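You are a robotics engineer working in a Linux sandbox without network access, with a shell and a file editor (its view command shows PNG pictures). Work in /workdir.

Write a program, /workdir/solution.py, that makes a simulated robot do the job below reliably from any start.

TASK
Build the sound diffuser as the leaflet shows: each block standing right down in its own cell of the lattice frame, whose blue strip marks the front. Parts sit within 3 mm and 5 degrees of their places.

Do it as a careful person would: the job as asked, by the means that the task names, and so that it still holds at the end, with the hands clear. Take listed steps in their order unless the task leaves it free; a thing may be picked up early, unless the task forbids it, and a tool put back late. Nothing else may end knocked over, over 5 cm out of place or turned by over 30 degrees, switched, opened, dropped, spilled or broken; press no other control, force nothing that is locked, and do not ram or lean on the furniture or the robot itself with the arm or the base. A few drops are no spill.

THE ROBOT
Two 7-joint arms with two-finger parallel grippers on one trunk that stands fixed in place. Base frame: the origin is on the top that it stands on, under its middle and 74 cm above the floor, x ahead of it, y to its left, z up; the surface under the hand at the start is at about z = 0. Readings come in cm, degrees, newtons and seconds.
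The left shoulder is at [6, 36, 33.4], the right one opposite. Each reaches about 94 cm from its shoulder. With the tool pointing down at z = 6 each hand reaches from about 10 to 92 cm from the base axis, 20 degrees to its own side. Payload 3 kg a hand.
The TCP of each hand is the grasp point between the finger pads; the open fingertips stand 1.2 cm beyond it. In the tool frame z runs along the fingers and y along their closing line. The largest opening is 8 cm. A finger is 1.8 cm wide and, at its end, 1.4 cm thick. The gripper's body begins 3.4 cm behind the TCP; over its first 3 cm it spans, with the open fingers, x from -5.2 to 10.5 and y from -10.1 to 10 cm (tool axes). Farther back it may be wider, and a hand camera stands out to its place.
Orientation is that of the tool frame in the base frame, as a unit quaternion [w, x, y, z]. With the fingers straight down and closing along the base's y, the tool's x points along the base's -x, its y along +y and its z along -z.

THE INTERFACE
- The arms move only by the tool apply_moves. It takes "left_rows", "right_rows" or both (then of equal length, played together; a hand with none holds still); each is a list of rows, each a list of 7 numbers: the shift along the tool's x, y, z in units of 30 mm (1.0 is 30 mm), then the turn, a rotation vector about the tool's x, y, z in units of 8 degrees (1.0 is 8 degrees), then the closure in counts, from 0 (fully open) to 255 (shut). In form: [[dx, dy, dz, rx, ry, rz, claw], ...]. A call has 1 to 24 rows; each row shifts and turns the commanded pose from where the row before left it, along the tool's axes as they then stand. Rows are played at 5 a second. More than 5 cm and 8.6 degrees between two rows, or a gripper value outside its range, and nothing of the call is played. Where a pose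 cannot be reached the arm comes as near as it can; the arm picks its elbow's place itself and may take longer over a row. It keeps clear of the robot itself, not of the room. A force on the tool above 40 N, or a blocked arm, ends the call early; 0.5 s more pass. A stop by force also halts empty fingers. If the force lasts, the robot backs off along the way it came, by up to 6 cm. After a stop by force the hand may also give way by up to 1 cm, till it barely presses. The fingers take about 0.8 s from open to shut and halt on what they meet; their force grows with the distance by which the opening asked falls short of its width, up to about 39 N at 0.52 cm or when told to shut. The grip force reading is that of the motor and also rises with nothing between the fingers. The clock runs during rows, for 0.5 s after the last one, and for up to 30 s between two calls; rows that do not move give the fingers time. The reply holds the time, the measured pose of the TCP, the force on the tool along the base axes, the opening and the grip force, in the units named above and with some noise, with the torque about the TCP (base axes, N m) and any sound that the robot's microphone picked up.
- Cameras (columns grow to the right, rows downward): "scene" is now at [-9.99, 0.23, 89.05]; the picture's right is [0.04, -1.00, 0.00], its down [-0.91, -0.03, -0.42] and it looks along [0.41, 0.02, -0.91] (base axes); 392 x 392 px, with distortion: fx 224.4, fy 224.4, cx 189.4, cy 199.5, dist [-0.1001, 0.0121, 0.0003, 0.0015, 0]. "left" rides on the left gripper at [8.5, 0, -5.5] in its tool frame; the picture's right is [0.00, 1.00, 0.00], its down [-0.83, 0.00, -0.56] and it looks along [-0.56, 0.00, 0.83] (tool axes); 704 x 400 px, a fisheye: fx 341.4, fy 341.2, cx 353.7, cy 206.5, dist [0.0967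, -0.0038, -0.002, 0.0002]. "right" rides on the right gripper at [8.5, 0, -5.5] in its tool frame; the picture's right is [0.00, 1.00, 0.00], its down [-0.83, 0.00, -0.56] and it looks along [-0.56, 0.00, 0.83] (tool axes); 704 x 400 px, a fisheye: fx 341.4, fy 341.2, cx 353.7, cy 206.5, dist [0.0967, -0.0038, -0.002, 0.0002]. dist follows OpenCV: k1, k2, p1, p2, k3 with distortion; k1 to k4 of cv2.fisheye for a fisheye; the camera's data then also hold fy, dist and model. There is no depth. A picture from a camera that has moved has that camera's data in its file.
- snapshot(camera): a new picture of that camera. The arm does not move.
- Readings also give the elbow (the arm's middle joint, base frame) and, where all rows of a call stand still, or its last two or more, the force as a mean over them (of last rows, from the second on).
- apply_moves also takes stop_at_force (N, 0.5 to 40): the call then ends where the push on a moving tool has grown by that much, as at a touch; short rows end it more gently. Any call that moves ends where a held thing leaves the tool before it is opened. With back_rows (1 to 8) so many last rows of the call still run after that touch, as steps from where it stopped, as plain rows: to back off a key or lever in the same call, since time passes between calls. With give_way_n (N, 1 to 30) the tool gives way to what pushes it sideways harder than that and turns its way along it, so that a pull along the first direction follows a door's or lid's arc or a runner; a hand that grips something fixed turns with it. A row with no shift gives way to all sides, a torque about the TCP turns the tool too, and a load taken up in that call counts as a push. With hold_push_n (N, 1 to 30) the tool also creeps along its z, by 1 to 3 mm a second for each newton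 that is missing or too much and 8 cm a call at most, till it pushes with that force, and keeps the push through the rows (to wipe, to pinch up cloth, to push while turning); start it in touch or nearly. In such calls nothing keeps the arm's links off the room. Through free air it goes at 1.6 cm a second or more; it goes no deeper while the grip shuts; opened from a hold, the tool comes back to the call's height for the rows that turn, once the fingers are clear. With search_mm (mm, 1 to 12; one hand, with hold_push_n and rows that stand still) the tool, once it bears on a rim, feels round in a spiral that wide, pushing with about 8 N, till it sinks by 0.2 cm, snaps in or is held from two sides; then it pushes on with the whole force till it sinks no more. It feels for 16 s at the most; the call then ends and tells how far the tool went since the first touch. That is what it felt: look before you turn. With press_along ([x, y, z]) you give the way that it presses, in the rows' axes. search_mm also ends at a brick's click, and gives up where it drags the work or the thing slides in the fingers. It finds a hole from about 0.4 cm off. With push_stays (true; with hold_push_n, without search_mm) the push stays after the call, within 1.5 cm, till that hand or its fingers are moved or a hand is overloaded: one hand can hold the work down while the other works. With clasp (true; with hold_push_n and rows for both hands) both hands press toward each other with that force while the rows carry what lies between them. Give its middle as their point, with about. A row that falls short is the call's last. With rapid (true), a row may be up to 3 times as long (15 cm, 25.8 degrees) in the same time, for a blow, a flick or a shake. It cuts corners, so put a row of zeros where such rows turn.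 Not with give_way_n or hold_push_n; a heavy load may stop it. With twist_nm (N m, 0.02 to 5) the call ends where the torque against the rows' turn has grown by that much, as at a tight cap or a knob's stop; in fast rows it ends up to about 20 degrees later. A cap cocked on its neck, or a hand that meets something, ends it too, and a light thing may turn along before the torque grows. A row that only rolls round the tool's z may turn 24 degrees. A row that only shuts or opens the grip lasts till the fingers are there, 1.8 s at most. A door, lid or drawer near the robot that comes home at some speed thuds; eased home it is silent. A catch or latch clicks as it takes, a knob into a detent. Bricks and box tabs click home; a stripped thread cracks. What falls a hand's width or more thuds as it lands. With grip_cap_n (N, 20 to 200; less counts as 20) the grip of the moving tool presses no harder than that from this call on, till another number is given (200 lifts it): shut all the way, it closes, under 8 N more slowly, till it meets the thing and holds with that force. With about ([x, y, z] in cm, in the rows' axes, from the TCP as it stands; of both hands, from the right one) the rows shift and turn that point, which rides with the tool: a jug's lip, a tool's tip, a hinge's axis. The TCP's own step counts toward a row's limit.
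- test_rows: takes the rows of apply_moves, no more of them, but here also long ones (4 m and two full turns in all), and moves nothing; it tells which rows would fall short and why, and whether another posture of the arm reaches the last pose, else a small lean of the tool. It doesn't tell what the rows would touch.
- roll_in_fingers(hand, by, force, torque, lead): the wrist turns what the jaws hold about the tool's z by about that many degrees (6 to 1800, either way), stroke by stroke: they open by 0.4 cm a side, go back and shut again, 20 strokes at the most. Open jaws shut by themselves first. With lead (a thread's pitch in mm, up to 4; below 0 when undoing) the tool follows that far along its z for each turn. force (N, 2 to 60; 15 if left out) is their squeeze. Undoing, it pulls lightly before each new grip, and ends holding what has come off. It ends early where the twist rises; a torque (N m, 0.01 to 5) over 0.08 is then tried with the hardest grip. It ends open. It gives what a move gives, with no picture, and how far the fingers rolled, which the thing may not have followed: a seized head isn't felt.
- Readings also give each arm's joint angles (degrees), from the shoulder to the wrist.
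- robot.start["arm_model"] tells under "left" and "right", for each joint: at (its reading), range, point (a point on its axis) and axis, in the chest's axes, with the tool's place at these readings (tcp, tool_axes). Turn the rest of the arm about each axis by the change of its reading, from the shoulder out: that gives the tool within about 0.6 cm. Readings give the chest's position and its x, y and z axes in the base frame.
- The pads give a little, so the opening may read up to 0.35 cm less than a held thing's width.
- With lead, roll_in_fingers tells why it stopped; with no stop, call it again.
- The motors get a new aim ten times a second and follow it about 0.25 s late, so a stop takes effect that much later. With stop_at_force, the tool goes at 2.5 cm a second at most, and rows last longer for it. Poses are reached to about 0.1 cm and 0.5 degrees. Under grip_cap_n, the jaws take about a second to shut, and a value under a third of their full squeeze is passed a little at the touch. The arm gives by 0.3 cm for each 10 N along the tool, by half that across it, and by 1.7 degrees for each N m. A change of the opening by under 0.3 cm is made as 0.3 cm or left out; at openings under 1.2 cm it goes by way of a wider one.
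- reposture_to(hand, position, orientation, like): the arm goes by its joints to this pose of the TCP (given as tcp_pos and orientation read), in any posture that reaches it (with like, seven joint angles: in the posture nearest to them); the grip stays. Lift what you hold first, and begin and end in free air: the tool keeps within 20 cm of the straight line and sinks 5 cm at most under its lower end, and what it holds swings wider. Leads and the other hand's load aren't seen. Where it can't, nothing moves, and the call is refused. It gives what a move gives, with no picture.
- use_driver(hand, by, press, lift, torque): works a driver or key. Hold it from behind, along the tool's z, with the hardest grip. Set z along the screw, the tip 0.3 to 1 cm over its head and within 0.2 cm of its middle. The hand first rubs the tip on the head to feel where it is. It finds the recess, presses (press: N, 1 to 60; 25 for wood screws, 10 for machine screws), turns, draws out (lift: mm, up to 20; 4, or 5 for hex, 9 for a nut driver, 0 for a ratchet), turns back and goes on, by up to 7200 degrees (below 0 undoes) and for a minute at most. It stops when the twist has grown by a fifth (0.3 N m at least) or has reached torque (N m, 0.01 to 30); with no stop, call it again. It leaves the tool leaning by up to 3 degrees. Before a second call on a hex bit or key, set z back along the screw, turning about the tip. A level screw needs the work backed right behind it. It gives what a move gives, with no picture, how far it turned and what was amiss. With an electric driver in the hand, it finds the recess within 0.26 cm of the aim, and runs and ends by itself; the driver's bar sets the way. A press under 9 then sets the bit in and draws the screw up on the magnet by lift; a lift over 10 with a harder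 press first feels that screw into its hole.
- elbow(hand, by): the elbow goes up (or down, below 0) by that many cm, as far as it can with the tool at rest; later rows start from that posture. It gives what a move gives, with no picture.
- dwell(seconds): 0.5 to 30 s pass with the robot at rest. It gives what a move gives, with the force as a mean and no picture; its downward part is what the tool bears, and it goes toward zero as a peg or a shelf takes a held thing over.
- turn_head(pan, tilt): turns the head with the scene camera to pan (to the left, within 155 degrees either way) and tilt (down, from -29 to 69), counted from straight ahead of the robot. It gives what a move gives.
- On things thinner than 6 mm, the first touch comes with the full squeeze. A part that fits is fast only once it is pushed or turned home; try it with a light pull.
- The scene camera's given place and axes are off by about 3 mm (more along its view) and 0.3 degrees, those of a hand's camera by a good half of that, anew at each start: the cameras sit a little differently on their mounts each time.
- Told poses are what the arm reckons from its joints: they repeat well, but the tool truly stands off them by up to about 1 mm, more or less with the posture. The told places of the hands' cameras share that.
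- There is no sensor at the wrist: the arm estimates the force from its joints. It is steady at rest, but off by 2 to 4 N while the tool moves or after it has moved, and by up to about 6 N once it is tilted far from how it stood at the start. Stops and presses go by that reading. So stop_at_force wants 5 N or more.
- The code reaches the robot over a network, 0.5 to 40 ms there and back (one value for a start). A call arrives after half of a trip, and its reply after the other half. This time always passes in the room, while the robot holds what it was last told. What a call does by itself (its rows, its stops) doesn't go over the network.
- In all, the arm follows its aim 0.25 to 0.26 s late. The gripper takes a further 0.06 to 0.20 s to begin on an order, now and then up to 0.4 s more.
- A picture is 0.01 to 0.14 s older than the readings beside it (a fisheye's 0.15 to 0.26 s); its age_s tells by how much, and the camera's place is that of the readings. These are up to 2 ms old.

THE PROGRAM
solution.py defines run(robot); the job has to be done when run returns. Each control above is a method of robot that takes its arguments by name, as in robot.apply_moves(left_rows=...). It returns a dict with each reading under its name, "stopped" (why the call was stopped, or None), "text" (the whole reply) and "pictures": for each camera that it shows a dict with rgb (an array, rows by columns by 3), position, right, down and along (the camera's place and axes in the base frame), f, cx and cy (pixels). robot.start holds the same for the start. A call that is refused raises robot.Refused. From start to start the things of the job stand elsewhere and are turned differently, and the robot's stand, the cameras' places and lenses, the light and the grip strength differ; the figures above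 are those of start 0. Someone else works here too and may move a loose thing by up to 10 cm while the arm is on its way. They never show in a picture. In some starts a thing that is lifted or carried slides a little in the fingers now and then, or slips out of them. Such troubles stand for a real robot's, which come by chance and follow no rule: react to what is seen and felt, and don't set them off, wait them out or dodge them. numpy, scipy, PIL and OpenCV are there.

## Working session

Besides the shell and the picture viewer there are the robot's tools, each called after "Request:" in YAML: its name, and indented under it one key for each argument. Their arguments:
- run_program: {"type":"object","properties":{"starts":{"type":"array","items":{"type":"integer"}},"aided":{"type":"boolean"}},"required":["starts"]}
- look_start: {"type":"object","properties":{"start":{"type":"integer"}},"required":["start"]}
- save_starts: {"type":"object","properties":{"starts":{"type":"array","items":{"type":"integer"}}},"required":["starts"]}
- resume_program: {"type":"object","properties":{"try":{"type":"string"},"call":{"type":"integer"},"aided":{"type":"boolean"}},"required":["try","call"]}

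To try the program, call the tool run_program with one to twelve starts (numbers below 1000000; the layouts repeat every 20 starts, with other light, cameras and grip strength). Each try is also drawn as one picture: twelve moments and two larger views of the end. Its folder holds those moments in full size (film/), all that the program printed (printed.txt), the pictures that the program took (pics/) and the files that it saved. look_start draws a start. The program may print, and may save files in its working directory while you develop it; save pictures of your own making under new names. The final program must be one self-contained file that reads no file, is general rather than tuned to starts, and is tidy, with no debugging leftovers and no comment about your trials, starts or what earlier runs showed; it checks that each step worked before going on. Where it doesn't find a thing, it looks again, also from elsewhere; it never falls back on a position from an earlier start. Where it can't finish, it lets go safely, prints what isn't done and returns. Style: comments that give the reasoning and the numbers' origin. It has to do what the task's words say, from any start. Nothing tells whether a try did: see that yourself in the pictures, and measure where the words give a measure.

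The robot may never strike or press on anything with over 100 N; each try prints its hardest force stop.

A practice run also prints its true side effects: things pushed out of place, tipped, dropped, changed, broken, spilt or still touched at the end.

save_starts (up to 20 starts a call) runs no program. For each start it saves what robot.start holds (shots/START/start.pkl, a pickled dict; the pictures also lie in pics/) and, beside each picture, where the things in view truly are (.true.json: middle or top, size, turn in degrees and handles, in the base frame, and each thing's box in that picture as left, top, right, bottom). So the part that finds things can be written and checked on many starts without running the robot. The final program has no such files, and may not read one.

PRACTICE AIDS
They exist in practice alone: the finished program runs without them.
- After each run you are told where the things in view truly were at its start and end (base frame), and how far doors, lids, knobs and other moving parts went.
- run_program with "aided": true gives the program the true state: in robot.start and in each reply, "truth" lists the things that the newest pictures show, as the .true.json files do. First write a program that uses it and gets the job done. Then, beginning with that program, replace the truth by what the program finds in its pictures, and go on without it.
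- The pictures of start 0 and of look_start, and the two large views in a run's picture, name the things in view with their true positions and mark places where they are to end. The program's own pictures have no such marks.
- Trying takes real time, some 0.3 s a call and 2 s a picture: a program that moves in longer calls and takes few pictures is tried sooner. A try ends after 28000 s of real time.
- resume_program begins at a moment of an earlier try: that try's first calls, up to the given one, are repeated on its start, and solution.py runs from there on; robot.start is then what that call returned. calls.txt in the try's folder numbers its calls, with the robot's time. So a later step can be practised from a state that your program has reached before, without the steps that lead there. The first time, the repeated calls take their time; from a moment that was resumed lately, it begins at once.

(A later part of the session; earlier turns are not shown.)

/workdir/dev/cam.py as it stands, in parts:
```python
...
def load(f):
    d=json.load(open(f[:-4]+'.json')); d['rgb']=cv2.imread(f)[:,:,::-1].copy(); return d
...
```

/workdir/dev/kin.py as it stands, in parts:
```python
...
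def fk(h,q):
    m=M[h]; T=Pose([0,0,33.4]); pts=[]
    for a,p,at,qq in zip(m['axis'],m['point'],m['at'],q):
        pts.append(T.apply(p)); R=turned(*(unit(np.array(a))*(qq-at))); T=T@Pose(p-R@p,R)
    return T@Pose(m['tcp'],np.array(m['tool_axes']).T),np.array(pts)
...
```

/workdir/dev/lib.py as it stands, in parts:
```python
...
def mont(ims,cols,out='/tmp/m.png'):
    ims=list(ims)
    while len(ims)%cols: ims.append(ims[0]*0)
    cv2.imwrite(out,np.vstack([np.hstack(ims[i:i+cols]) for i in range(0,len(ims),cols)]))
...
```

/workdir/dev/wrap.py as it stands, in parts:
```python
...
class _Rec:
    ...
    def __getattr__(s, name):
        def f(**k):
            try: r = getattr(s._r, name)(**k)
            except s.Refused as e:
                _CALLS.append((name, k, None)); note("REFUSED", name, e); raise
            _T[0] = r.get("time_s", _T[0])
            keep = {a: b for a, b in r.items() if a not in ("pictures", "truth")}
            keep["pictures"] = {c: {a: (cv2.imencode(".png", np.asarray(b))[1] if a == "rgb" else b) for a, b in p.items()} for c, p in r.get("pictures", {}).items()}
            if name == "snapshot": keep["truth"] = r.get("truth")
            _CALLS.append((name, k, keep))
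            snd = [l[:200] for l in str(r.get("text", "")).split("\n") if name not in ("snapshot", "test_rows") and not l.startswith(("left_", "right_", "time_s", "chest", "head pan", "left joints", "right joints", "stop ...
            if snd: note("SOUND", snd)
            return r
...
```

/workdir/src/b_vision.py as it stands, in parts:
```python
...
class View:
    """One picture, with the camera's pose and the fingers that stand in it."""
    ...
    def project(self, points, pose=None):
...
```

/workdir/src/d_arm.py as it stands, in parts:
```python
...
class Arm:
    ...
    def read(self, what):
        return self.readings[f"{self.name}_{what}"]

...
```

```bash
cd /workdir && cat src/b_vision.py; cat dev/lib.py dev/show.py
```

```text
# ---------------------------------------------------------------- pictures

def soft(value, threshold, width):
    """A smooth step from 0 to 1 round the threshold."""
    return 0.5 + 0.5 * np.tanh((value - threshold) / width)


def pick(image, pixels):
    """The image's values at pixel places of any shape, interpolated."""
    flat = np.asarray(pixels, np.float32).reshape(-1, 2)
    padded = np.pad(flat, ((0, -len(flat) % 1024 + 1024), (0, 0))).reshape(-1, 1024, 2)
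    values = cv2.remap(image, padded, None, cv2.INTER_LINEAR, borderMode=cv2.BORDER_REPLICATE)
    return values.reshape(-1, *image.shape[2:])[:len(flat)].reshape(pixels.shape[:-1] + image.shape[2:])


def grid(first, second):
    return np.meshgrid(first, second, indexing="ij")


class View:
    """One picture, with the camera's pose and the fingers that stand in it."""

    def __init__(self, shot, fingers=()):
        self.told = Pose(shot["position"], Rotation.from_matrix(
            np.array([shot["right"], shot["down"], shot["along"]]).T).as_matrix())
        self.pose, self.fingers = self.told, list(fingers)
        self.focal, self.middle = np.array([shot["f"], shot["fy"]]), np.array([shot["cx"], shot["cy"]])
        self.lens, self.fisheye = np.array(shot["dist"], float), shot["model"] == "fisheye"
        rgb = np.asarray(shot["rgb"], np.float32)
        self.size = np.array(rgb.shape[1::-1])
        # Blur spreads light, not grey values: only in linear light does an edge lie unbiased.
        self.light = (rgb / 255) ** 2.2
        # Hues are log(red/green) and log(blue/green), which shade hardly alters, and log(green).
        logs = np.log(cv2.GaussianBlur(rgb, (0, 0), 1.0 if self.fisheye else 0.6) + 4)
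        self.hues = np.dstack([logs[..., 0] - logs[..., 1], logs[..., 2] - logs[..., 1], logs[..., 1]])
        self.table = None                 # the table's hue in this camera, once it is known

    def project(self, points, pose=None):
        pose = pose or self.pose
        x, y, z = np.moveaxis((points - pose.place) @ pose.axes, -1, 0)
        if self.fisheye:
            radius = np.hypot(x, y) + 1e-9
            angle = np.minimum(np.arctan2(radius, z), 1.5)
            scale = angle * np.polyval([*self.lens[::-1], 1], angle * angle) / radius
            x, y = x * scale, y * scale
        else:
            k1, k2, p1, p2, k3 = self.lens
            x, y = x / np.maximum(z, 0.1), y / np.maximum(z, 0.1)
            r2 = x * x + y * y
            scale = np.polyval([k3, k2, k1, 1], r2)
            x, y = (x * scale + 2 * p1 * x * y + p2 * (r2 + 2 * x * x),
                    y * scale + 2 * p2 * x * y + p1 * (r2 + 2 * y * y))
        return np.stack([x, y], -1) * self.focal + self.middle

    def inside(self, pixels, border=4):
        return ((pixels > border) & (pixels < self.size - 1 - border)).all(-1)

    def sees(self, points, boxes=(), margin=0.15):
        """Which points lie in the picture with no finger and none of the boxes before them."""
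        seen = self.inside(self.project(points))
        if not seen.any():
            return seen
        middle = points.reshape(-1, 3).mean(0)
        extent, sight = np.linalg.norm(points - middle, axis=-1).max(), middle - self.pose.place
        for box in [*self.fingers, *boxes]:
            to_box = box.pose.place - self.pose.place
            beside = to_box - sight * np.clip(to_box @ sight / (sight @ sight), 0, 1)
            if np.linalg.norm(beside) > extent + np.linalg.norm(box.half + margin):
                continue
            origin, rays = -to_box @ box.pose.axes, (points - self.pose.place) @ box.pose.axes + 1e-9
            near, far = (-box.half - margin - origin) / rays, (box.half + margin - origin) / rays
            enter, leave = np.minimum(near, far).max(-1), np.maximum(near, far).min(-1)
            seen &= ~((enter < leave) & (enter < 1) & (leave > 0))
        return seen

    def hues_at(self, points):
        return pick(self.hues, self.project(points))

    def table_hue(self):
        """Most of the work area is bare table: its median hue holds this camera's colour cast."""
        x, y = grid(np.arange(0.0, 55), np.arange(-40.0, 41))
        points = np.stack([x, y, 0 * x], -1)
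        return np.median(self.hues_at(points)[self.sees(points)], 0)


def likeness(colour, hues):
    """From 0 to 1, how far hues (less the table's) are those of a block of this colour."""
    red, blue, level = np.moveaxis(hues, -1, 0)
    if colour == "teal":          # red -0.4 to -0.9
        return soft(-red, 0.27, 0.08)
    if colour == "orange":        # red 0.26 to 0.65; the guitar's lacquer lies beyond
        return soft(red, 0.2, 0.05) * soft(-red, -0.85, 0.08) * soft(-blue, -0.05, 0.05)
    if colour == "black":         # level -0.5 to -1.8, without hue
        return soft(-level, 0.42, 0.1) * soft(-np.abs(red + 0.04), -0.24, 0.05)
    # White is bluer (blue less red 0.25 to 0.37) and brighter than the table, on its upper faces.
    return soft(blue - red, 0.17, 0.05) * soft(level, -0.05, 0.15) * soft(red, -0.3, 0.05)


class Edges:
    """Where a picture shows the edges that a model expects at some points.

    With walls set, only a fall of brightness along `outward` counts, else any change of colour.
    """

    def __init__(self, view, points, along, outward, reach, walls=False):
        pixels = view.project(points)
        tangent = view.project(points + along) - pixels
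        self.normal = unit(tangent)[:, ::-1] * [1, -1]
        self.normal *= np.sign(((view.project(points + 0.1 * outward) - pixels) * self.normal).sum(1)
                               + 1e-9)[:, None]
        steps = np.arange(-reach - 2.5, reach + 2.6, 0.5)
        patch = (pixels[:, None, None] + self.normal[:, None, None] * steps[:, None, None]
                 + tangent[:, None, None] * np.linspace(-1, 1, 9)[:, None])
        profile = pick(view.light, patch).mean(2)
        slope = 2 * gaussian_filter1d(profile, 1.4, axis=1, order=1) / (profile.mean(1, keepdims=True) + 0.001)
        if walls:
            strength = -slope.mean(2)
        else:                     # hue counts more than brightness, which shadows change too
            strength = np.sqrt(slope.mean(2) ** 2 + 5 * slope.var(2))
        best = 5 + (strength * np.exp(-0.35 * (steps / reach) ** 2))[:, 5:-5].argmax(1)
        before, peak, after = (strength[np.arange(len(best)), best + k] for k in (-1, 0, 1))
        bend = before - 2 * peak + after - 1e-9
        between = 0.5 * (before - after) / bend
        self.offset = steps[best] + 0.5 * np.clip(between, -1, 1)
        self.found = pixels + self.normal * self.offset[:, None]
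        # A slope of 0.04 per pixel is about what grain and wood figure reach.
        self.weight = np.clip((peak - 0.03) / 0.07, 0, 1) * (bend < 0) * (np.abs(between) < 1.2)

    def misses(self, pixels):
        return ((pixels - self.found) * self.normal).sum(1)


def adjust(misses, weights, values, spread, tolerance):
    """Robust least squares on edge misses (pixels), holding the values near 0 by their spread."""
    base = misses(values)
    slopes = np.array([(misses(values + 0.01 * step) - base) / 0.01 for step in np.eye(len(values))]).T
    prior, change = np.diag(np.asarray(spread, float) ** -2), np.zeros(len(values))
    for _ in range(6):
        # Neighbouring points share their errors, so each counts as good to one pixel only.
        weight = weights / (1 + ((base + slopes @ change) / tolerance) ** 2) ** 2
        change = -np.linalg.solve(slopes.T * weight @ slopes + prior, slopes.T * weight @ base + prior @ values)
    return values + change


# ---------------------------------------------------------------- the frame
# The frame's pose lies on the table under its middle, with x away from the blue strip.

def wall_edges():
    """Points on both edges of every wall's top, between the crossings: place, along, outward."""
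    places, alongs, outwards = [], [], []
    for across, along in (np.eye(3)[[0, 1]], np.eye(3)[[1, 0]]):
        for wall, cell, part, side in itertools.product(range(-2, 3), range(4), (-0.2, 0.2), (-1, 1)):
            places.append(across * (wall * PITCH + side * WALL / 2)
                          + along * (cell - 1.5 + part) * PITCH + UP * RIM)
            alongs.append(along * 0.8)
            outwards.append(across * side)
    return np.array(places), np.array(alongs), np.array(outwards)


def wall_contrast(view, frame):
    """How much brighter the walls' tops are than what lies beside them, were the frame there."""
    places, _, outwards = wall_edges()
    on, off = frame.apply(places - outwards * WALL / 2), frame.apply(places + outwards * 0.3)
    contrast = np.clip(view.hues_at(on)[:, 2] - view.hues_at(off)[:, 2], -0.3, 0.3)
    return (contrast * view.sees(on)).mean()


def find_frame(view):
    """The frame's rough pose from its blue strip, or None. The leaflet's strips are far shorter."""
    xs, ys = np.arange(0, 65, 0.2), np.arange(-40, 40, 0.2)
    x, y = grid(xs, ys)
    points = np.stack([x, y, FLOOR + 0 * x], -1)
    hues = view.hues_at(points) - view.table
    blue = (hues[..., 1] > 0.6) & (hues[..., 1] - hues[..., 0] > 0.8) & view.sees(points)
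    count, labels = cv2.connectedComponents(blue.astype(np.uint8))
    frames = []
    for label in range(1, count):
        spots = points[labels == label][:, :2]
        if len(spots) < 100:
            continue
        across, along = np.linalg.eigh(np.cov(spots.T))[1].T
        if abs(np.ptp(spots @ along) - STRIP_LENGTH) > 2.0 or (spots @ across).std() > 0.7:
            continue
        for back in (across, -across):
            frames.append(Pose([*(spots.mean(0) + back * STRIP_AHEAD), 0],
                               turned(z=np.degrees(np.arctan2(back[1], back[0])))))
    shifts = [[a, b, 0, 0, 0, c] for a in np.arange(-0.8, 0.9, 0.2) for b in np.arange(-0.8, 0.9, 0.2)
              for c in (-2, -1, 0, 1, 2)]
    best = max((frame.nudged(shift) for frame in frames for shift in shifts),
               key=lambda frame: wall_contrast(view, frame), default=None)
    return best if best and wall_contrast(view, best) > 0.06 else None


def lattice_edges(view, frame, boxes, reach):
    """The points of the walls' edges that a picture can show, and where it does show them."""
    places, alongs, outwards = wall_edges()
    seen = view.sees(frame.apply(places), boxes, 0.4)
    return places[seen], Edges(view, frame.apply(places[seen]), alongs[seen] @ frame.axes.T,
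                               outwards[seen] @ frame.axes.T, reach, walls=True)


def frame_as_seen(view, frame, boxes):
    """The frame's pose in this very picture: an arm's error changes by some 0.5 mm with its posture."""
    values = np.zeros(6)
    for reach in (3, 2):
        places, edges = lattice_edges(view, frame.nudged(values), boxes, reach)
        values = adjust(lambda change: edges.misses(view.project(frame.nudged(change).apply(places))),
                        edges.weight, values, [0.05, 0.05, 0.03, 0.03, 0.03, 0.15], 1.0)
    return frame.nudged(values)


def calibrate(views, frame, boxes):
    """Fit an arm's pictures of the lattice to the frame's pose.

    Two small errors explain them all: the camera's on its mount, and the arm's own, which near
    the frame is one rigid shift. Returns both, and the share of edges within a pixel.
    """
    spread = [0.15] * 3 + [0.15] * 3 + [0.4, 0.4, 0.1, 0.08, 0.08, 0.8]

    def errors(values):
        return Pose().nudged(values[:6]), frame.nudged(values[6:]) @ frame.inverse()

    def misses(values):
        mount, offset = errors(values)
        return np.concatenate([edges.misses(view.project(frame.apply(places), offset @ view.told @ mount))
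                               for view, (places, edges) in zip(views, measured)])

    values = np.zeros(12)
    for reach in (7, 6, 4, 3, 2, 2):
        mount, offset = errors(values)
        for view in views:
            view.pose = offset @ view.told @ mount
        measured = [lattice_edges(view, frame, boxes, reach) for view in views]
        weights = np.concatenate([edges.weight for _, edges in measured])
        values = adjust(misses, weights, values, spread, reach / 2)
    return (*errors(values), (weights * (np.abs(misses(values)) < 1)).sum() / max(weights.sum(), 200))


# ---------------------------------------------------------------- the leaflet

def read_plan(view, frame):
    """Find the leaflet's view "from above" and read it: (plan, the sheet as a box), or None.

    The picture is laid flat on planes behind the frame. The plan is a grid of sixteen plain
    squares over a blue bar, four of each colour; its printed size tells the right plane.
    plan[row, column] counts from the back and from the left, as the leaflet is read.
    """
    step = PLAN_PITCH / 12
    rise, across = grid(np.arange(20, -3, -step), np.arange(35, -35, -step))
    cells = list(itertools.product(range(4), repeat=2))
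    best_score, best = 0.1, None
    for distance, heading in itertools.product(np.arange(13.0, 27), (-10, -5, 0, 5, 10)):
        sheet = frame @ Pose([distance, 0, 0], turned(z=heading) @ turned(y=SHEET_LEAN))
        points = sheet.apply(np.stack([0 * rise, across, rise], -1))
        hues = view.hues_at(points)
        mean = cv2.blur(hues, (9, 9))
        mottle = np.sqrt(np.maximum(cv2.blur(hues ** 2, (9, 9)) - mean ** 2, 0).sum(2))
        bar = cv2.blur(hues[..., 1] - hues[..., 0], (41, 1))

        def part(image, row, column):
            return image[row:len(image) - 50 + row, column:image.shape[1] - 40 + column]

        squares = np.array([part(mean, 12 * row, 12 * column) for row, column in cells])
        by_red = np.argsort(squares[..., 0], 0)
        red = np.take_along_axis(squares[..., 0], by_red, 0)
        level = np.sort(np.take_along_axis(squares[..., 2], by_red[4:12], 0), 0)
        margin = np.minimum.reduce([red[4] - red[3], red[12] - red[11], level[4] - level[3],
                                    part(bar, 45, 18) - (squares[..., 1] - squares[..., 0]).mean(0)])
        mottled = np.mean([part(mottle, 12 * row, 12 * column) for row, column in cells], 0)
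        score = np.minimum(margin, 0.3) - mottled
        at = np.unravel_index(score.argmax(), score.shape)
        if score[at] > best_score:
            best_score, order = score[at], by_red[:, at[0], at[1]]
            greys = sorted(order[4:12], key=lambda index: squares[index][at][2])
            colours = ["teal"] * 4 + ["black"] * 4 + ["white"] * 4 + ["orange"] * 4
            plan = {cells[index]: colour for index, colour in zip([*order[:4], *greys, *order[12:]], colours)}
            middle = across[at] - 1.5 * PLAN_PITCH + PLAN_OFF_MIDDLE
            # The box is made thick, to take in the stand behind the sheet.
            best = plan, Box(sheet @ Pose([8, middle, SHEET[1] / 2]), [8.5, SHEET[0] / 2 + 1, SHEET[1] / 2 + 0.5])
    return best

import pickle,json,time,glob
import numpy as np
for f in sorted(glob.glob('/workdir/src/*.py')): exec(compile(open(f).read(),f,'exec'))
np.set_printoptions(linewidth=200,suppress=True,precision=2)
def tool(s,h):
    w,x,y,z=s[h+'_orientation']; return Pose(s[h+'_tcp_pos'],Rotation.from_quat([x,y,z,w]).as_matrix())
def oldview(l):
    if l[1]=='scene': return View(l[2]['pictures']['scene'])
    return View(l[2]['pictures'][l[1]],[b.carried_by(tool(l[3],l[1])) for b in hand_boxes(l[3][l[1]+'_grip_width'])[:4]])
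OLD=[f'/workdir/runs/004_start{s}/log.pkl' for s in range(20,30)]+[f'/workdir/runs/005_start{s}/log.pkl' for s in [30,31,33,36,38,39]]
def note(*a): pass
def keep(*a,**k): pass
def cook(x):
    if isinstance(x,list): return [cook(y) for y in x]
    if isinstance(x,tuple) and len(x)==3 and isinstance(x[0],str):
        if x[0]=='Block': return Block(x[1],cook(x[2]))
        if x[0]=='Box': return Box(cook(x[1]),x[2])
        if x[0]=='Pose': return Pose(x[1],x[2])
    return x
class Run:
    def __init__(s,name):
        s.name=name; s.start,s.calls=pickle.load(open(f'/workdir/runs/{name}/calls.pkl','rb'))
        s.snaps=[i+1 for i,c in enumerate(s.calls) if c[0]=='snapshot']
    def rgb(s,i): return cv2.imdecode(list(s.calls[i-1][2]['pictures'].values())[0]['rgb'],1)
    def kept(s,i,tag):
        k=s.calls[i-1][2].get('keep',{}).get(tag); return k and {a:cook(b) for a,b in k.items()}
    def tagged(s,tag): return [i for i in s.snaps if tag in s.calls[i-1][2].get('keep',{})]
    def truth(s,i): return s.calls[i-1][2].get('truth')
    def view(s,i):
        p=dict(list(s.calls[i-1][2]['pictures'].values())[0]); p['rgb']=s.rgb(i); v=View(p); k=s.kept(i,'view')
        if k: v.pose,v.fingers,v.table,v.tool=k['pose'],k['fingers'],k['table'],k['tool']
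        return v
def draw(im,v,box,col=(0,255,0),sc=1):
    c=box.corners()
    for a in range(8):
        for b in (1,2,4):
            if not a&b:
                p=(v.project(c[a]+(c[a|b]-c[a])*np.linspace(0,1,12)[:,None])+0.5)*sc-0.5
                cv2.polylines(im,[(p*16).astype(np.int32)],False,col,1,cv2.LINE_AA,4)
def mont(ims,cols,out='/tmp/m.png'):
    ims=list(ims)
    while len(ims)%cols: ims.append(ims[0]*0)
    cv2.imwrite(out,np.vstack([np.hstack(ims[i:i+cols]) for i in range(0,len(ims),cols)]))
class _Rb: start=pickle.load(open('/workdir/shots/0/start.pkl','rb'))
PLAN={(r,c):dict(T='teal',W='white',B='black',O='orange')[k] for r,row in enumerate('TWBO BOTW WBOT OTWB'.split()) for c,k in enumerate(row)}
def job_at(R,i):
    """rebuild a Job from the newest sight picture at or before call i"""
    n=max(t for t in R.tagged('sight') if t<=i); k=R.kept(n,'sight'); j=Job(_Rb); j.plan=PLAN
    j.fixed=[b for b in k['others'] if not isinstance(b,Block)]; j.frame=[b for b in j.fixed if abs(b.half[0]-JIG_HALF)<1e-6][0].pose.at_height(0)
    for b in [b for b in k['others'] if isinstance(b,Block)]+[k['block']]:
        c=[c for c in PLAN if np.linalg.norm(j.seated(c).pose.place-b.pose.place)<0.3]
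        if c: j.placed[c[0]]=b
        else: j.loose.append(b)
    return j,k['block']
# python3 dev/show.py run out cols scale call1 call2 ... : montage of snapshots (first snapshot at or after each call number; 'a-b' all in range)
import sys,pickle,cv2,numpy as np
run,out,cols,scale=sys.argv[1],sys.argv[2],int(sys.argv[3]),float(sys.argv[4])
st,C=pickle.load(open(f'/workdir/runs/{run}/calls.pkl','rb'))
snaps=[i+1 for i,c in enumerate(C) if c[0]=='snapshot']; sel=[]
for a in sys.argv[5:]:
    if '-' in a: lo,hi=map(int,a.split('-')); sel+=[i for i in snaps if lo<=i<=hi]
    else: sel.append(min(snaps,key=lambda i:abs(i-int(a))))
ims=[]
for i in sel:
    p=list(C[i-1][2]['pictures'].values())[0]; im=cv2.imdecode(p['rgb'],1)[...,::-1]
    im=cv2.resize(im,(int(704*scale),int(400*scale)),interpolation=cv2.INTER_AREA if scale<1 else cv2.INTER_CUBIC)
    cv2.putText(im,str(i),(3,14),0,0.5,(0,255,255),1); ims.append(im)
while len(ims)%cols: ims.append(ims[0]*0)
cv2.imwrite(out,np.vstack([np.hstack(ims[i:i+cols]) for i in range(0,len(ims),cols)]))
```

```bash
cd /workdir && sed -i 's/"stopped", "the left tool went"/"stopped", "stops so far", "the left tool went"/' dev/wrap.py && grep -c "stops so far" dev/wrap.py; ls runs | tail -8; ls runs/018_start0 runs/018_start0/film; tail -8 runs/018_start0/notes.txt | grep -v "stops so far" | cut -c1-250; python3 - <<'E'
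import pickle
st,C=pickle.load(open('/workdir/runs/018_start0/calls.pkl','rb'))
for c in C[-4:]:
    print(c[0],str(c[1])[:300]); print(c[2]['text'][:900] if c[2] else None); print('--')
E
```

```text
1
016_start4
017_start0
017_start16
017_start4
017_start5
018_start0
018_start16
018_start4
runs/018_start0:
calls.pkl
calls.txt
film
film.png
notes.txt
pics
printed.txt
solution.py

runs/018_start0/film:
00_0s.png
01_40s.png
02_63s.png
03_109s.png
04_157s.png
05_224s.png
06_281s.png
07_393s.png
08_544s.png
09_713s.png
10_791s.png
11_913s.png
639  906.4 move right [31.49  0.54 10.2 ] -180 err [-0.28  0.5  14.13] [0. 0. 0.] [-0.4, 0.7, 1.2] 3.76 stopped in row 9 (right hand): the force on the tool changed by as much as was asked; the commanded pose now lies on the row's line, as far along 
639  906.4 foot [31.39  0.53  1.61] [-0.06  0.31  1.13]
640  907.4 grip 4.80 4.77 0.10 [-0.5, 0.6, 1.0] None
641  908.3 move right [31.46  0.63 16.11] -180 err [-0.15 -1.15  0.  ] [0. 0. 0.] [1.2, 1.0, 0.1] 4.77 None
643  909.4 placed [ 0.29 -0.23  0.94] 1.06 0.96
644  911.0 move right [31.47  0.55 33.  ] -180 err [ 0.53  0.31 -0.32] [0.11 0.   0.  ] [0.7, 0.7, 0.0] 4.77 None
645  913.0 repose right [64.0, -27.3, -41.9, 129.9, -19.6, 69.2, -72.7] stopped (right hand): the force on the tool passed its limit at 64 N (the readings are from after the stop); the commanded pose is now the measured one
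dwell {'seconds': 0.6}
time_s: 909.4
left_tcp_pos: [44.04, 67.95, 40.02]
left_orientation: [0.001, 0.0, 1.0, -0.002]
left_ft_force: [-0.9, 1.8, -0.7]
left_mean force: [-0.94, 1.88, -0.7]
left_torque: [-0.17, -0.05, -0.09]
left_grip_width: 4.75
left_gripper_force: 0.0
left_joint angles: [40.9, -36.9, -66.1, 118.9, -33.7, 79.9, -13.5]
left_elbow: [-1.41, 52.41, 60.69]
right_tcp_pos: [31.61, 0.38, 16.02]
right_orientation: [0.005, 1.0, 0.001, -0.001]
right_ft_force: [1.0, 1.4, 0.0]
right_mean force: [0.95, 1.44, -0.05]
right_torque: [-0.27, -0.11, -0.13]
right_grip_width: 4.77
right_gripper_force: 0.2
right_joint angles: [81.2, 0.5, -26.3, 147.4, -0.1, 32.7, -125.1]
right_elbow: [10.8, -29.01, 64.9]
chest position: [0.01, 0.01, 33.42]
chest axes: [[1.0, 0.0, 0.0], [0.0, 1.0, 0.0], [0.0, 0.0, 1.0]]
head pan, tilt: [2.2, 65.5]
--
snapshot {'camera': 'right'}
taken
--
apply_moves {'right_rows': [[-0.0010970677842815728, 0.011317823858378984, -1.1240911825543793, 0.0, 0.0, 0.0, 102], [-0.001097067784282757, 0.011317823858378984, -1.1240911825543793, 0.0, 0.0, 0.0, 102], [-0.001097067784282757, 0.011317823858379003, -1.1240911825543805, 0.0, 0.0, 0.0, 102], [-0.001097067784281
time_s: 911.0
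left_tcp_pos: [44.04, 67.96, 40.02]
left_orientation: [0.001, -0.001, 1.0, -0.002]
left_ft_force: [-0.7, 1.9, -0.8]
left_torque: [-0.19, 0.03, -0.09]
left_grip_width: 4.75
left_gripper_force: 0.0
left_joint angles: [40.8, -36.9, -66.1, 118.9, -33.7, 79.9, -13.5]
left_elbow: [-1.41, 52.41, 60.69]
right_tcp_pos: [31.68, 0.41, 32.85]
right_orientation: [0.004, 1.0, 0.001, -0.001]
right_ft_force: [0.7, 0.7, 0.0]
right_torque: [-0.19, 0.0, -0.15]
right_grip_width: 4.77
right_gripper_force: 0.0
right_joint angles: [80.4, -18.6, -24.0, 137.4, -8.9, 60.5, -118.2]
right_elbow: [8.81, -39.5, 65.81]
right joints allow a turn about the tool's z of: [250.0, -130.0]
chest position: [0.01, 0.01, 33.42]
chest axes: [[1.0, 0.0, 0.0], [0.0, 1.0, 0.0], [0.0, 0.0, 1.0]]
head pan, tilt: [2.2, 65.5]
--
reposture_to {'hand': 'right', 'position': [44.0, -68.0, 40.0], 'orientation': [0.0, 0.0, 1.0, 0.0], 'like': [43, -40, -67, 119, -37, 82, -11]}
time_s: 913.0
left_tcp_pos: [43.98, 68.02, 40.02]
left_orientation: [0.001, -0.001, 1.0, -0.002]
left_ft_force: [-1.3, 1.6, 0.2]
left_torque: [-0.18, -0.08, 0.02]
left_grip_width: 4.75
left_gripper_force: 0.2
left_joint angles: [40.7, -36.9, -66.2, 119.0, -33.7, 79.9, -13.6]
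left_elbow: [-1.41, 52.41, 60.69]
right_tcp_pos: [50.07, -23.57, 39.65]
right_orientation: [-0.021, 0.79, -0.613, 0.015]
right_ft_force: [0.5, -0.3, -0.4]
right_torque: [-0.03, -0.25, -0.13]
right_grip_width: 4.77
right_gripper_force: 0.0
right_joint angles: [64.0, -27.3, -41.9, 129.9, -19.6, 69.2, -72.7]
right_elbow: [7.01, -46.5, 64.29]
chest position: [0.01, -0.0, 33.42]
chest axes: [[1.0, -0.0003, 0.0], [0.0003, 1.0, 0.0001], [0.0, -0.0001, 1.0]]
head pan, tilt: [2.2, 65.5]
stops so far: 1, the hardest at 64 N
stopped (right hand): the force on the tool passed its limit at 64 N (the readings are from after the st
--
```

View /workdir/runs/018_start0/film.png

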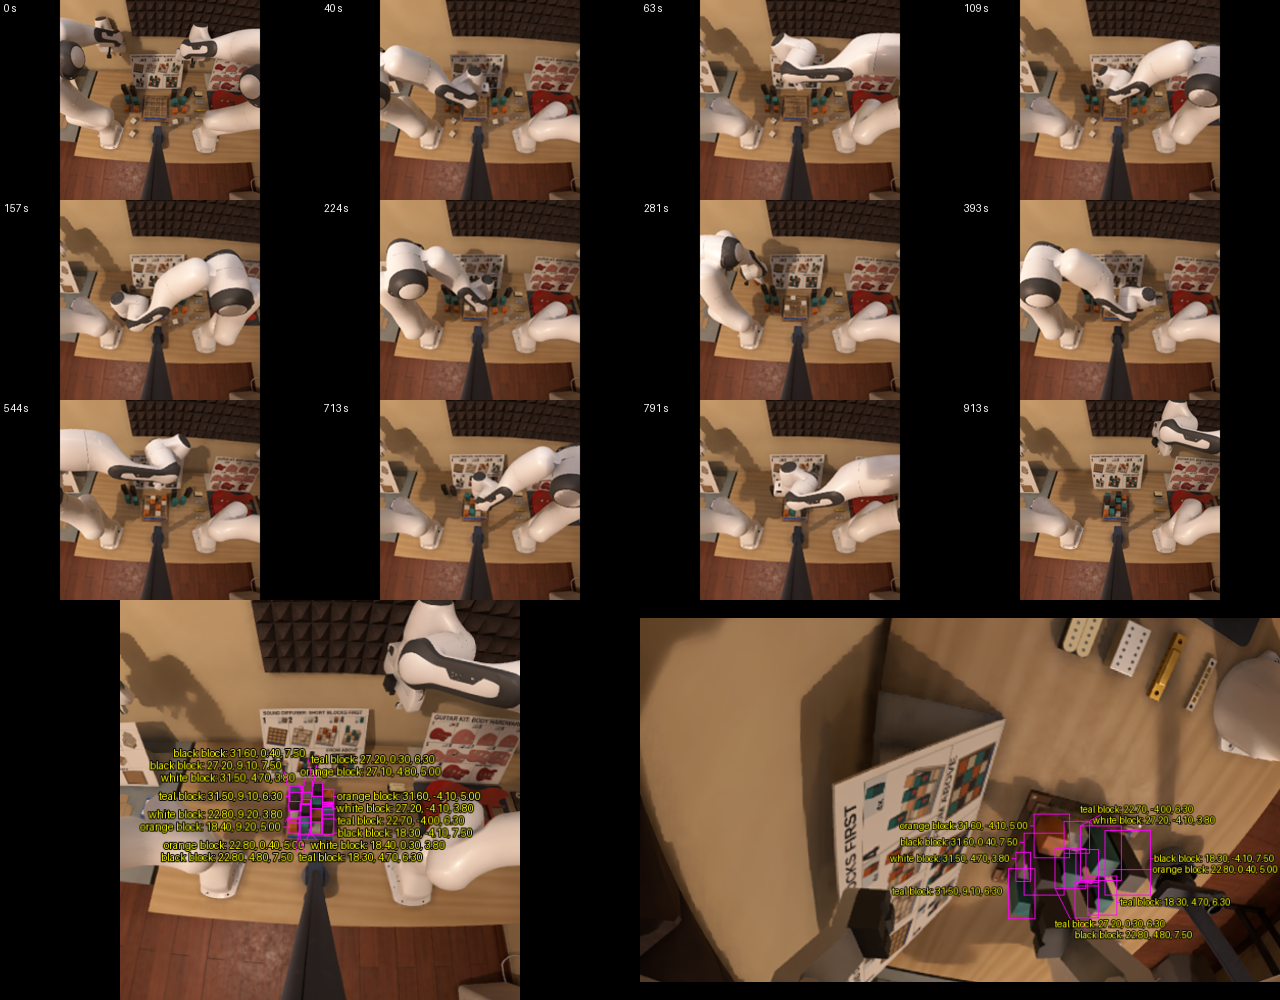

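```bash
cd /workdir && cat dev/kin.py; cat runs/018_start0/printed.txt | tail -20 | cut -c1-400
```

```text
exec(open('/workdir/dev/lib.py').read())
from scipy.optimize import least_squares
M=pickle.load(open('/workdir/shots/0/start.pkl','rb'))['arm_model']
def fk(h,q):
    m=M[h]; T=Pose([0,0,33.4]); pts=[]
    for a,p,at,qq in zip(m['axis'],m['point'],m['at'],q):
        pts.append(T.apply(p)); R=turned(*(unit(np.array(a))*(qq-at))); T=T@Pose(p-R@p,R)
    return T@Pose(m['tcp'],np.array(m['tool_axes']).T),np.array(pts)
def swivel(h,pts):
    u=unit(pts[5]-pts[0]); e=pts[3]-pts[0]; up=unit(UP-u*u[2]); return np.degrees(np.arctan2(e@np.cross(up,u),e@up))*(1 if h=='left' else -1)
def ik(h,P,sw,q0=None):
    s=1 if h=='left' else -1; b=np.degrees(np.arctan2(P.place[1]-36*s,P.place[0]-6))
    q0=q0 if q0 is not None else [-s*b,-10,0,130,0,50,s*(wrapped(P.heading-b+45*s)-45*s)]
    def f(q):
        T,p=fk(h,q); return [*(T.place-P.place),*rotation_vector(T.axes@P.axes.T),swivel(h,p)-sw]
    r=least_squares(f,q0); return r.x,r.cost
if __name__=='__main__':
  for h,s in (('left',1),('right',-1)):
    for pl,hd in (([42,0,34],-90),([44,68,40],0),([36,-6,34],-90)):
        for sw in (0,25,45,-25):
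            P=tool_pose([pl[0],pl[1]*s,pl[2]],hd*s); q,c=ik(h,P,sw); print(h,pl,sw,q.round(),round(c,3),fk(h,q)[1][3].round())
cpu 102 robot 913 calls 645 troubles 0 drops 0 slid 0
```

```bash
cd /workdir && cat > /tmp/k1.py <<'E'
exec(open('/workdir/dev/kin.py').read().split("if __name__")[0])
import pickle,glob
def sweep(h,q0,q1):
    best=None
    for t in np.linspace(0,1,21):
        T,p=fk(h,np.array(q0)*(1-t)+np.array(q1)*t); 
        m=p[4:,0].max()
        if best is None or m>best[0]: best=(round(m,1),round(t,2),p[-1].round(),p[-2].round(),T.place.round())
    return best
T,p=fk('right',[64.0,-27.3,-41.9,129.9,-19.6,69.2,-72.7]); print(T.place,p.round(1))
for r in sorted(glob.glob('/workdir/runs/01[78]_start*')):
    st,C=pickle.load(open(r+'/calls.pkl','rb')); last=st; out=[]
    for i,c in enumerate(C):
        if c[0]=='reposture_to' and c[2]:
            h=c[1]['hand']; b=sweep(h,last[h+'_joint angles'],c[2][h+'_joint angles']); out.append((i+1,h[0],'park' if abs(c[1]['position'][1])>60 else 'ready',b[0]))
        if c[2] and 'left_joint angles' in c[2]: last=c[2]
    print(r[-12:],out)
print(sweep('right',[80.4,-18.6,-24.0,137.4,-8.9,60.5,-118.2],[43,-40,-67,119,-37,82,-11]))
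print(sweep('right',[60,-11,0,127,-12,86,-27],[43,-40,-67,119,-37,82,-11]))
print(fk('right',[60,-11,0,127,-12,86,-27])[1].round(), fk('right',[43,-40,-67,119,-37,82,-11])[1].round())
E
python3 /tmp/k1.py
```

```text
[ 50.1  -23.58  39.66] [[  6.  -36.   33.4]
 [  6.  -36.   33.4]
 [ -0.4 -49.   61.5]
 [  7.  -46.5  64.3]
 [ 41.6 -28.5  59.9]
 [ 41.6 -28.5  59.9]
 [ 49.6 -23.7  49.6]]
s/017_start0 [(7, 'r', 'park', np.float64(50.8)), (8, 'l', 'ready', np.float64(50.1)), (37, 'l', 'park', np.float64(50.8)), (38, 'r', 'ready', np.float64(51.1)), (73, 'r', 'park', np.float64(50.6)), (74, 'l', 'ready', np.float64(51.2)), (108, 'l', 'park', np.float64(50.5)), (109, 'r', 'ready', np.float64(51.2)), (146, 'r', 'ready', np.float64(30.1)), (148, 'r', 'park', np.float64(51.1)), (149, 'l', 'ready', np.float64(51.2)), (176, 'l', 'ready', np.float64(45.1)), (211, 'l', 'park', np.float64(50.6)), (212, 'r', 'ready', np.float64(51.2)), (214, 'r', 'park', np.float64(51.2)), (215, 'l', 'ready', np.float64(51.3)), (217, 'l', 'park', np.float64(51.2)), (218, 'r', 'ready', np.float64(51.2)), (220, 'r', 'park', np.float64(51.2)), (221, 'l', 'ready', np.float64(51.2)), (223, 'l', 'park', np.float64(51.1)), (224, 'r', 'ready', np.float64(51.1))]
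/017_start16 [(5, 'r', 'park', np.float64(50.6)), (6, 'l', 'ready', np.float64(50.0)), (35, 'l', 'park', np.float64(52.1)), (36, 'r', 'ready', np.float64(51.1)), (71, 'r', 'park', np.float64(52.0)), (72, 'l', 'ready', np.float64(51.3)), (106, 'l', 'ready', np.float64(30.0))]
s/017_start4 [(6, 'r', 'park', np.float64(52.0)), (7, 'l', 'ready', np.float64(50.1)), (36, 'l', 'park', np.float64(53.7)), (37, 'r', 'ready', np.float64(51.2)), (72, 'r', 'park', np.float64(53.9)), (73, 'l', 'ready', np.float64(51.3)), (103, 'l', 'ready', np.float64(32.7)), (137, 'l', 'park', np.float64(52.7)), (138, 'r', 'ready', np.float64(51.3)), (168, 'r', 'ready', np.float64(30.0)), (200, 'r', 'ready', np.float64(37.1)), (231, 'r', 'ready', np.float64(30.0)), (262, 'r', 'ready', np.float64(32.4)), (281, 'r', 'ready', np.float64(32.0)), (289, 'r', 'park', np.float64(47.3)), (290, 'l', 'ready', np.float64(51.3)), (298, 'l', 'ready', np.float64(30.9)), (334, 'l', 'park', np.float64(50.7))]
s/017_start5 [(5, 'r', 'park', np.float64(50.7)), (6, 'l', 'ready', np.float64(49.9)), (35, 'l', 'park', np.float64(54.8)), (36, 'r', 'ready', np.float64(51.2)), (71, 'r', 'ready', np.float64(46.4)), (109, 'r', 'ready', np.float64(41.6)), (139, 'r', 'ready', np.float64(30.0)), (173, 'r', 'park', np.float64(53.9)), (174, 'l', 'ready', np.float64(51.3)), (187, 'l', 'ready', np.float64(30.0)), (195, 'l', 'park', np.float64(47.4)), (196, 'r', 'ready', np.float64(51.2)), (204, 'r', 'park', np.float64(47.3)), (205, 'l', 'ready', np.float64(51.3)), (236, 'l', 'ready', np.float64(37.1)), (267, 'l', 'park', np.float64(54.1)), (268, 'r', 'ready', np.float64(51.2)), (298, 'r', 'park', np.float64(51.4)), (299, 'l', 'ready', np.float64(51.2)), (325, 'l', 'ready', np.float64(41.6)), (357, 'l', 'ready', np.float64(40.9)), (389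, 'l', 'ready', np.float64(36.9)), (424, 'l', 'ready', np.float64(41.3)), (454, 'l', 'ready', np.float64(30.0)), (486, 'l', 'ready', np.float64(32.6)), (519, 'l', 'ready', np.float64(37.3)), (552, 'l', 'ready', np.float64(30.1)), (584, 'l', 'ready', np.float64(32.7)), (617, 'l', 'ready', np.float64(41.8)), (647, 'l', 'park', np.float64(50.6))]
s/018_start0 [(7, 'r', 'park', np.float64(50.8)), (8, 'l', 'ready', np.float64(50.0)), (44, 'l', 'park', np.float64(48.5)), (45, 'r', 'ready', np.float64(51.2)), (75, 'r', 'ready', np.float64(30.0)), (106, 'r', 'ready', np.float64(31.7)), (138, 'r', 'park', np.float64(52.1)), (139, 'l', 'ready', np.float64(51.2)), (171, 'l', 'ready', np.float64(30.0)), (202, 'l', 'ready', np.float64(48.2)), (233, 'l', 'ready', np.float64(30.1)), (270, 'l', 'ready', np.float64(30.1)), (304, 'l', 'park', np.float64(49.3)), (305, 'r', 'ready', np.float64(51.3)), (342, 'r', 'ready', np.float64(30.0)), (375, 'r', 'park', np.float64(50.2)), (376, 'l', 'ready', np.float64(51.3)), (407, 'l', 'ready', np.float64(31.6)), (440, 'l', 'park', np.float64(51.0)), (441, 'r', 'ready', np.float64(51.2)), (477, 'r', 'ready', np.float64(30.0)), (510, 'r', 'ready', np.float64(30.0)), (541, 'r', 'ready', np.float64(30.0)), (578, 'r', 'ready', np.float64(30.0)), (614, 'r', 'ready', np.float64(30.0)), (645, 'r', 'park', np.float64(49.6))]
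/018_start16 [(5, 'r', 'park', np.float64(50.6)), (6, 'l', 'ready', np.float64(49.9)), (42, 'l', 'park', np.float64(49.8)), (43, 'r', 'ready', np.float64(51.2)), (73, 'r', 'park', np.float64(52.6)), (74, 'l', 'ready', np.float64(51.2)), (107, 'l', 'park', np.float64(50.6)), (108, 'r', 'ready', np.float64(50.9)), (129, 'r', 'ready', np.float64(30.0)), (137, 'r', 'park', np.float64(47.3)), (138, 'l', 'ready', np.float64(51.2)), (146, 'l', 'ready', np.float64(30.9)), (165, 'l', 'ready', np.float64(30.0)), (197, 'l', 'park', np.float64(48.8)), (198, 'r', 'ready', np.float64(51.1)), (229, 'r', 'ready', np.float64(48.3)), (261, 'r', 'ready', np.float64(30.0)), (269, 'r', 'park', np.float64(47.4)), (270, 'l', 'ready', np.float64(51.2)), (278, 'l', 'ready', np.float64(31.0)), (286, 'l', 'park', np.float64(47.3)), (287, 'r', 'ready', np.float64(51.2)), (295, 'r', 'ready', np.float64(30.9)), (303, 'r', 'park', np.float64(47.3)), (304, 'l', 'ready', np.float64(51.1)), (312, 'l', 'ready', np.float64(30.9)), (320, 'l', 'park', np.float64(47.3)), (321, 'r', 'ready', np.float64(51.2)), (329, 'r', 'ready', np.float64(30.9)), (337, 'r', 'park', np.float64(47.4)), (338, 'l', 'ready', np.float64(51.2)), (346, 'l', 'park', np.float64(47.3))]
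s/018_start4 [(6, 'r', 'park', np.float64(52.0)), (7, 'l', 'ready', np.float64(50.1)), (43, 'l', 'park', np.float64(51.5)), (44, 'r', 'ready', np.float64(51.2)), (74, 'r', 'park', np.float64(53.5)), (75, 'l', 'ready', np.float64(51.2)), (107, 'l', 'park', np.float64(49.3)), (108, 'r', 'ready', np.float64(50.7)), (144, 'r', 'ready', np.float64(41.5)), (176, 'r', 'park', np.float64(50.0)), (177, 'l', 'ready', np.float64(51.2)), (209, 'l', 'ready', np.float64(37.0)), (241, 'l', 'ready', np.float64(30.9)), (273, 'l', 'ready', np.float64(30.0)), (306, 'l', 'park', np.float64(54.2)), (307, 'r', 'ready', np.float64(51.3)), (327, 'r', 'ready', np.float64(30.7)), (335, 'r', 'park', np.float64(47.4)), (336, 'l', 'ready', np.float64(51.2)), (344, 'l', 'ready', np.float64(30.9)), (361, 'l', 'park', np.float64(45.1)), (362, 'r', 'ready', np.float64(51.2)), (390, 'r', 'park', np.float64(48.2)), (391, 'l', 'ready', np.float64(51.2)), (435, 'l', 'ready', np.float64(41.3)), (443, 'l', 'park', np.float64(47.3)), (444, 'r', 'ready', np.float64(51.3)), (452, 'r', 'park', np.float64(47.4)), (453, 'l', 'ready', np.float64(51.2)), (471, 'l', 'ready', np.float64(41.0)), (502, 'l', 'ready', np.float64(41.4)), (539, 'l', 'ready', np.float64(39.5)), (571, 'l', 'ready', np.float64(41.7)), (592, 'l', 'ready', np.float64(32.0)), (600, 'l', 'park', np.float64(47.2)), (601, 'r', 'ready', np.float64(51.4)), (609, 'r', 'ready', np.float64(30.7)), (625, 'r', 'ready', np.float64(32.4)), (644, 'r', 'ready', np.float64(32.2)), (683, 'r', 'ready', np.float64(32.8)), (714, 'r', 'park', np.float64(51.3)), (715, 'l', 'ready', np.float64(51.2)), (743, 'l', 'ready', np.float64(30.3)), (778, 'l', 'ready', np.float64(37.0)), (809, 'l', 'ready', np.float64(29.9)), (840, 'l', 'ready', np.float64(32.6)), (875, 'l', 'ready',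 np.float64(37.3)), (906, 'l', 'park', np.float64(52.4))]
(np.float64(52.1), np.float64(0.65), array([ 52., -41.,  51.]), array([ 43., -44.,  62.]), array([ 53., -41.,  41.]))
(np.float64(50.7), np.float64(0.65), array([ 51., -41.,  55.]), array([ 42., -42.,  66.]), array([ 51., -43.,  45.]))
[[  6. -36.  33.]
 [  6. -36.  33.]
 [  3. -41.  64.]
 [  7. -34.  66.]
 [ 26.  -1.  57.]
 [ 26.  -1.  57.]
 [ 30.   1.  44.]] [[  6. -36.  33.]
 [  6. -36.  33.]
 [ -9. -50.  58.]
 [ -2. -54.  60.]
 [ 35. -66.  60.]
 [ 35. -66.  60.]
 [ 44. -68.  50.]]
```

```bash
cd /workdir && python3 - <<'E'
import cv2,numpy as np
a=cv2.imread('runs/018_start0/film/11_913s.png'); b=cv2.imread('runs/018_start0/film/00_0s.png'); print(a.shape)
s=700/a.shape[0]
cv2.imwrite('/tmp/m.png',np.hstack([cv2.resize(x,None,fx=s,fy=s,interpolation=cv2.INTER_CUBIC) for x in (b,a)]))
E
ls runs/018_start0/pics | tail -5; tail -5 runs/018_start0/calls.txt | cut -c1-300
```

```text
(400, 640, 3)
678_right.png
687_right.json
687_right.png
696_right.json
696_right.png
641 908.3 s apply_moves
642 909.4 s dwell
643 909.4 s snapshot
644 911.0 s apply_moves
645 913.0 s reposture_to
```

View /tmp/m.png

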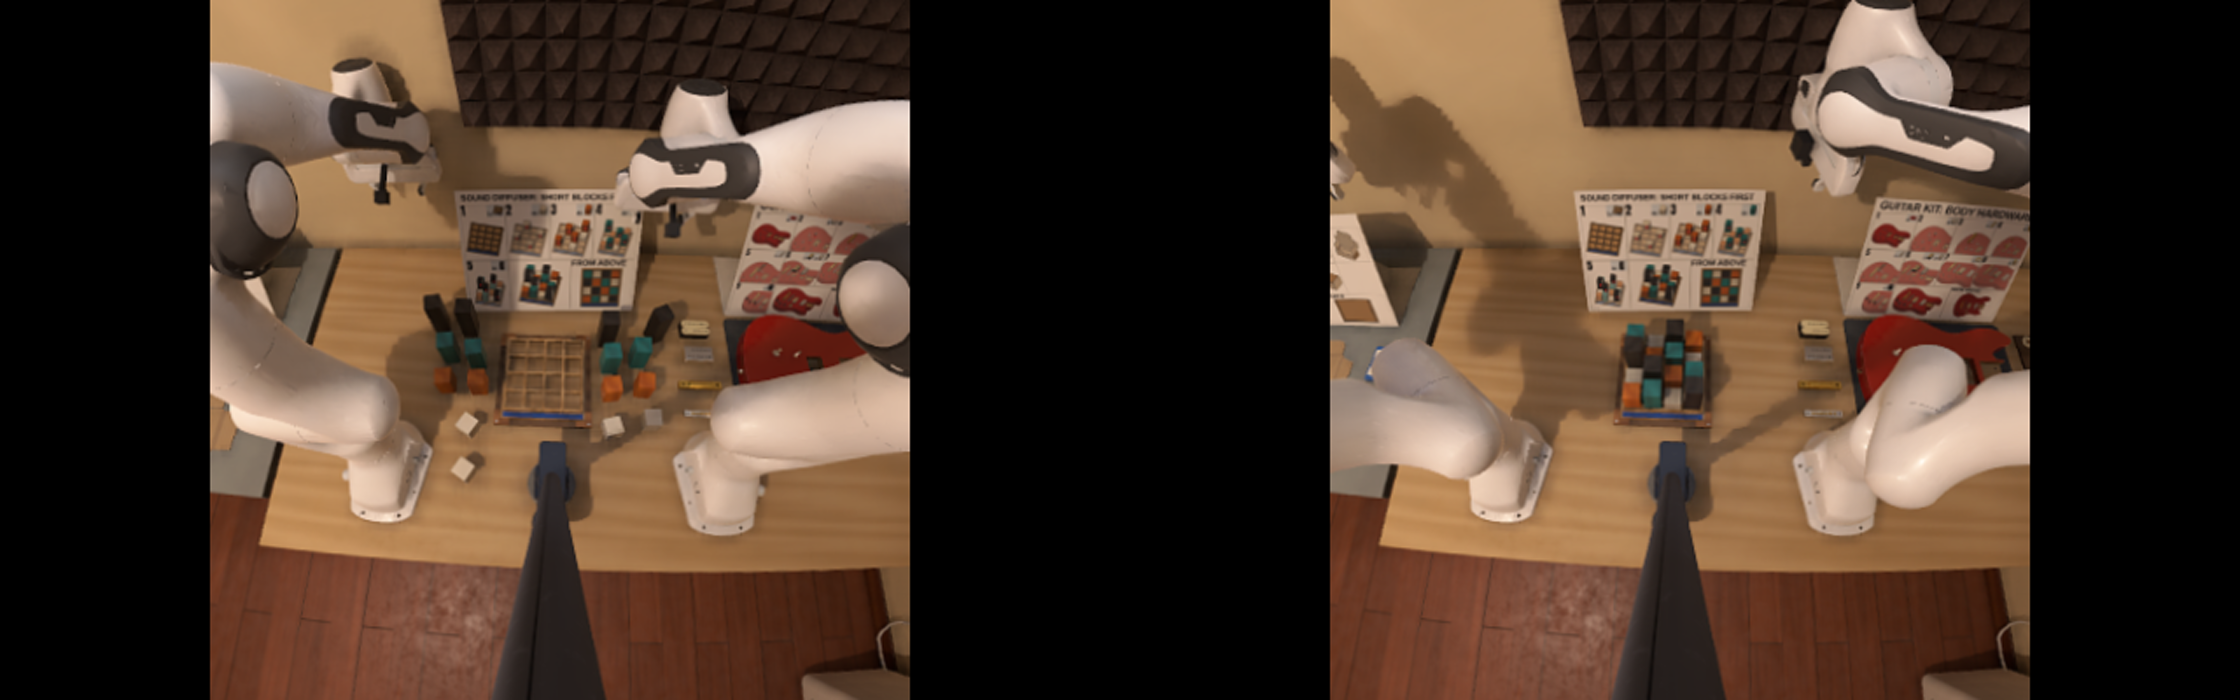

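```bash
cd /workdir && python3 - <<'E'
exec(open('/workdir/dev/lib.py').read())
ims=[]
for s in range(20):
    st=pickle.load(open(f'/workdir/shots/{s}/start.pkl','rb')); p=st['pictures']['scene']; v=View(p); im=np.ascontiguousarray(p['rgb'][...,::-1])
    im=cv2.resize(im,None,fx=1.0,fy=1.0)
    for x,z,c in ((62,0,(0,255,0)),(70,0,(0,0,255)),(62,40,(255,255,0))):
        pts=v.project(np.array([[x,y,z] for y in np.arange(-50,51,10.)]))
        for q in pts: cv2.circle(im,tuple(int(a) for a in q.round()),1,c,-1)
    cv2.putText(im,f"{s} L{st['left_tcp_pos'][0]:.0f} R{st['right_tcp_pos'][0]:.0f}",(3,214),0,0.5,(0,255,255),1); ims.append(im[:220,20:372])
mont(ims,4)
E
```

```text
(no output)
```

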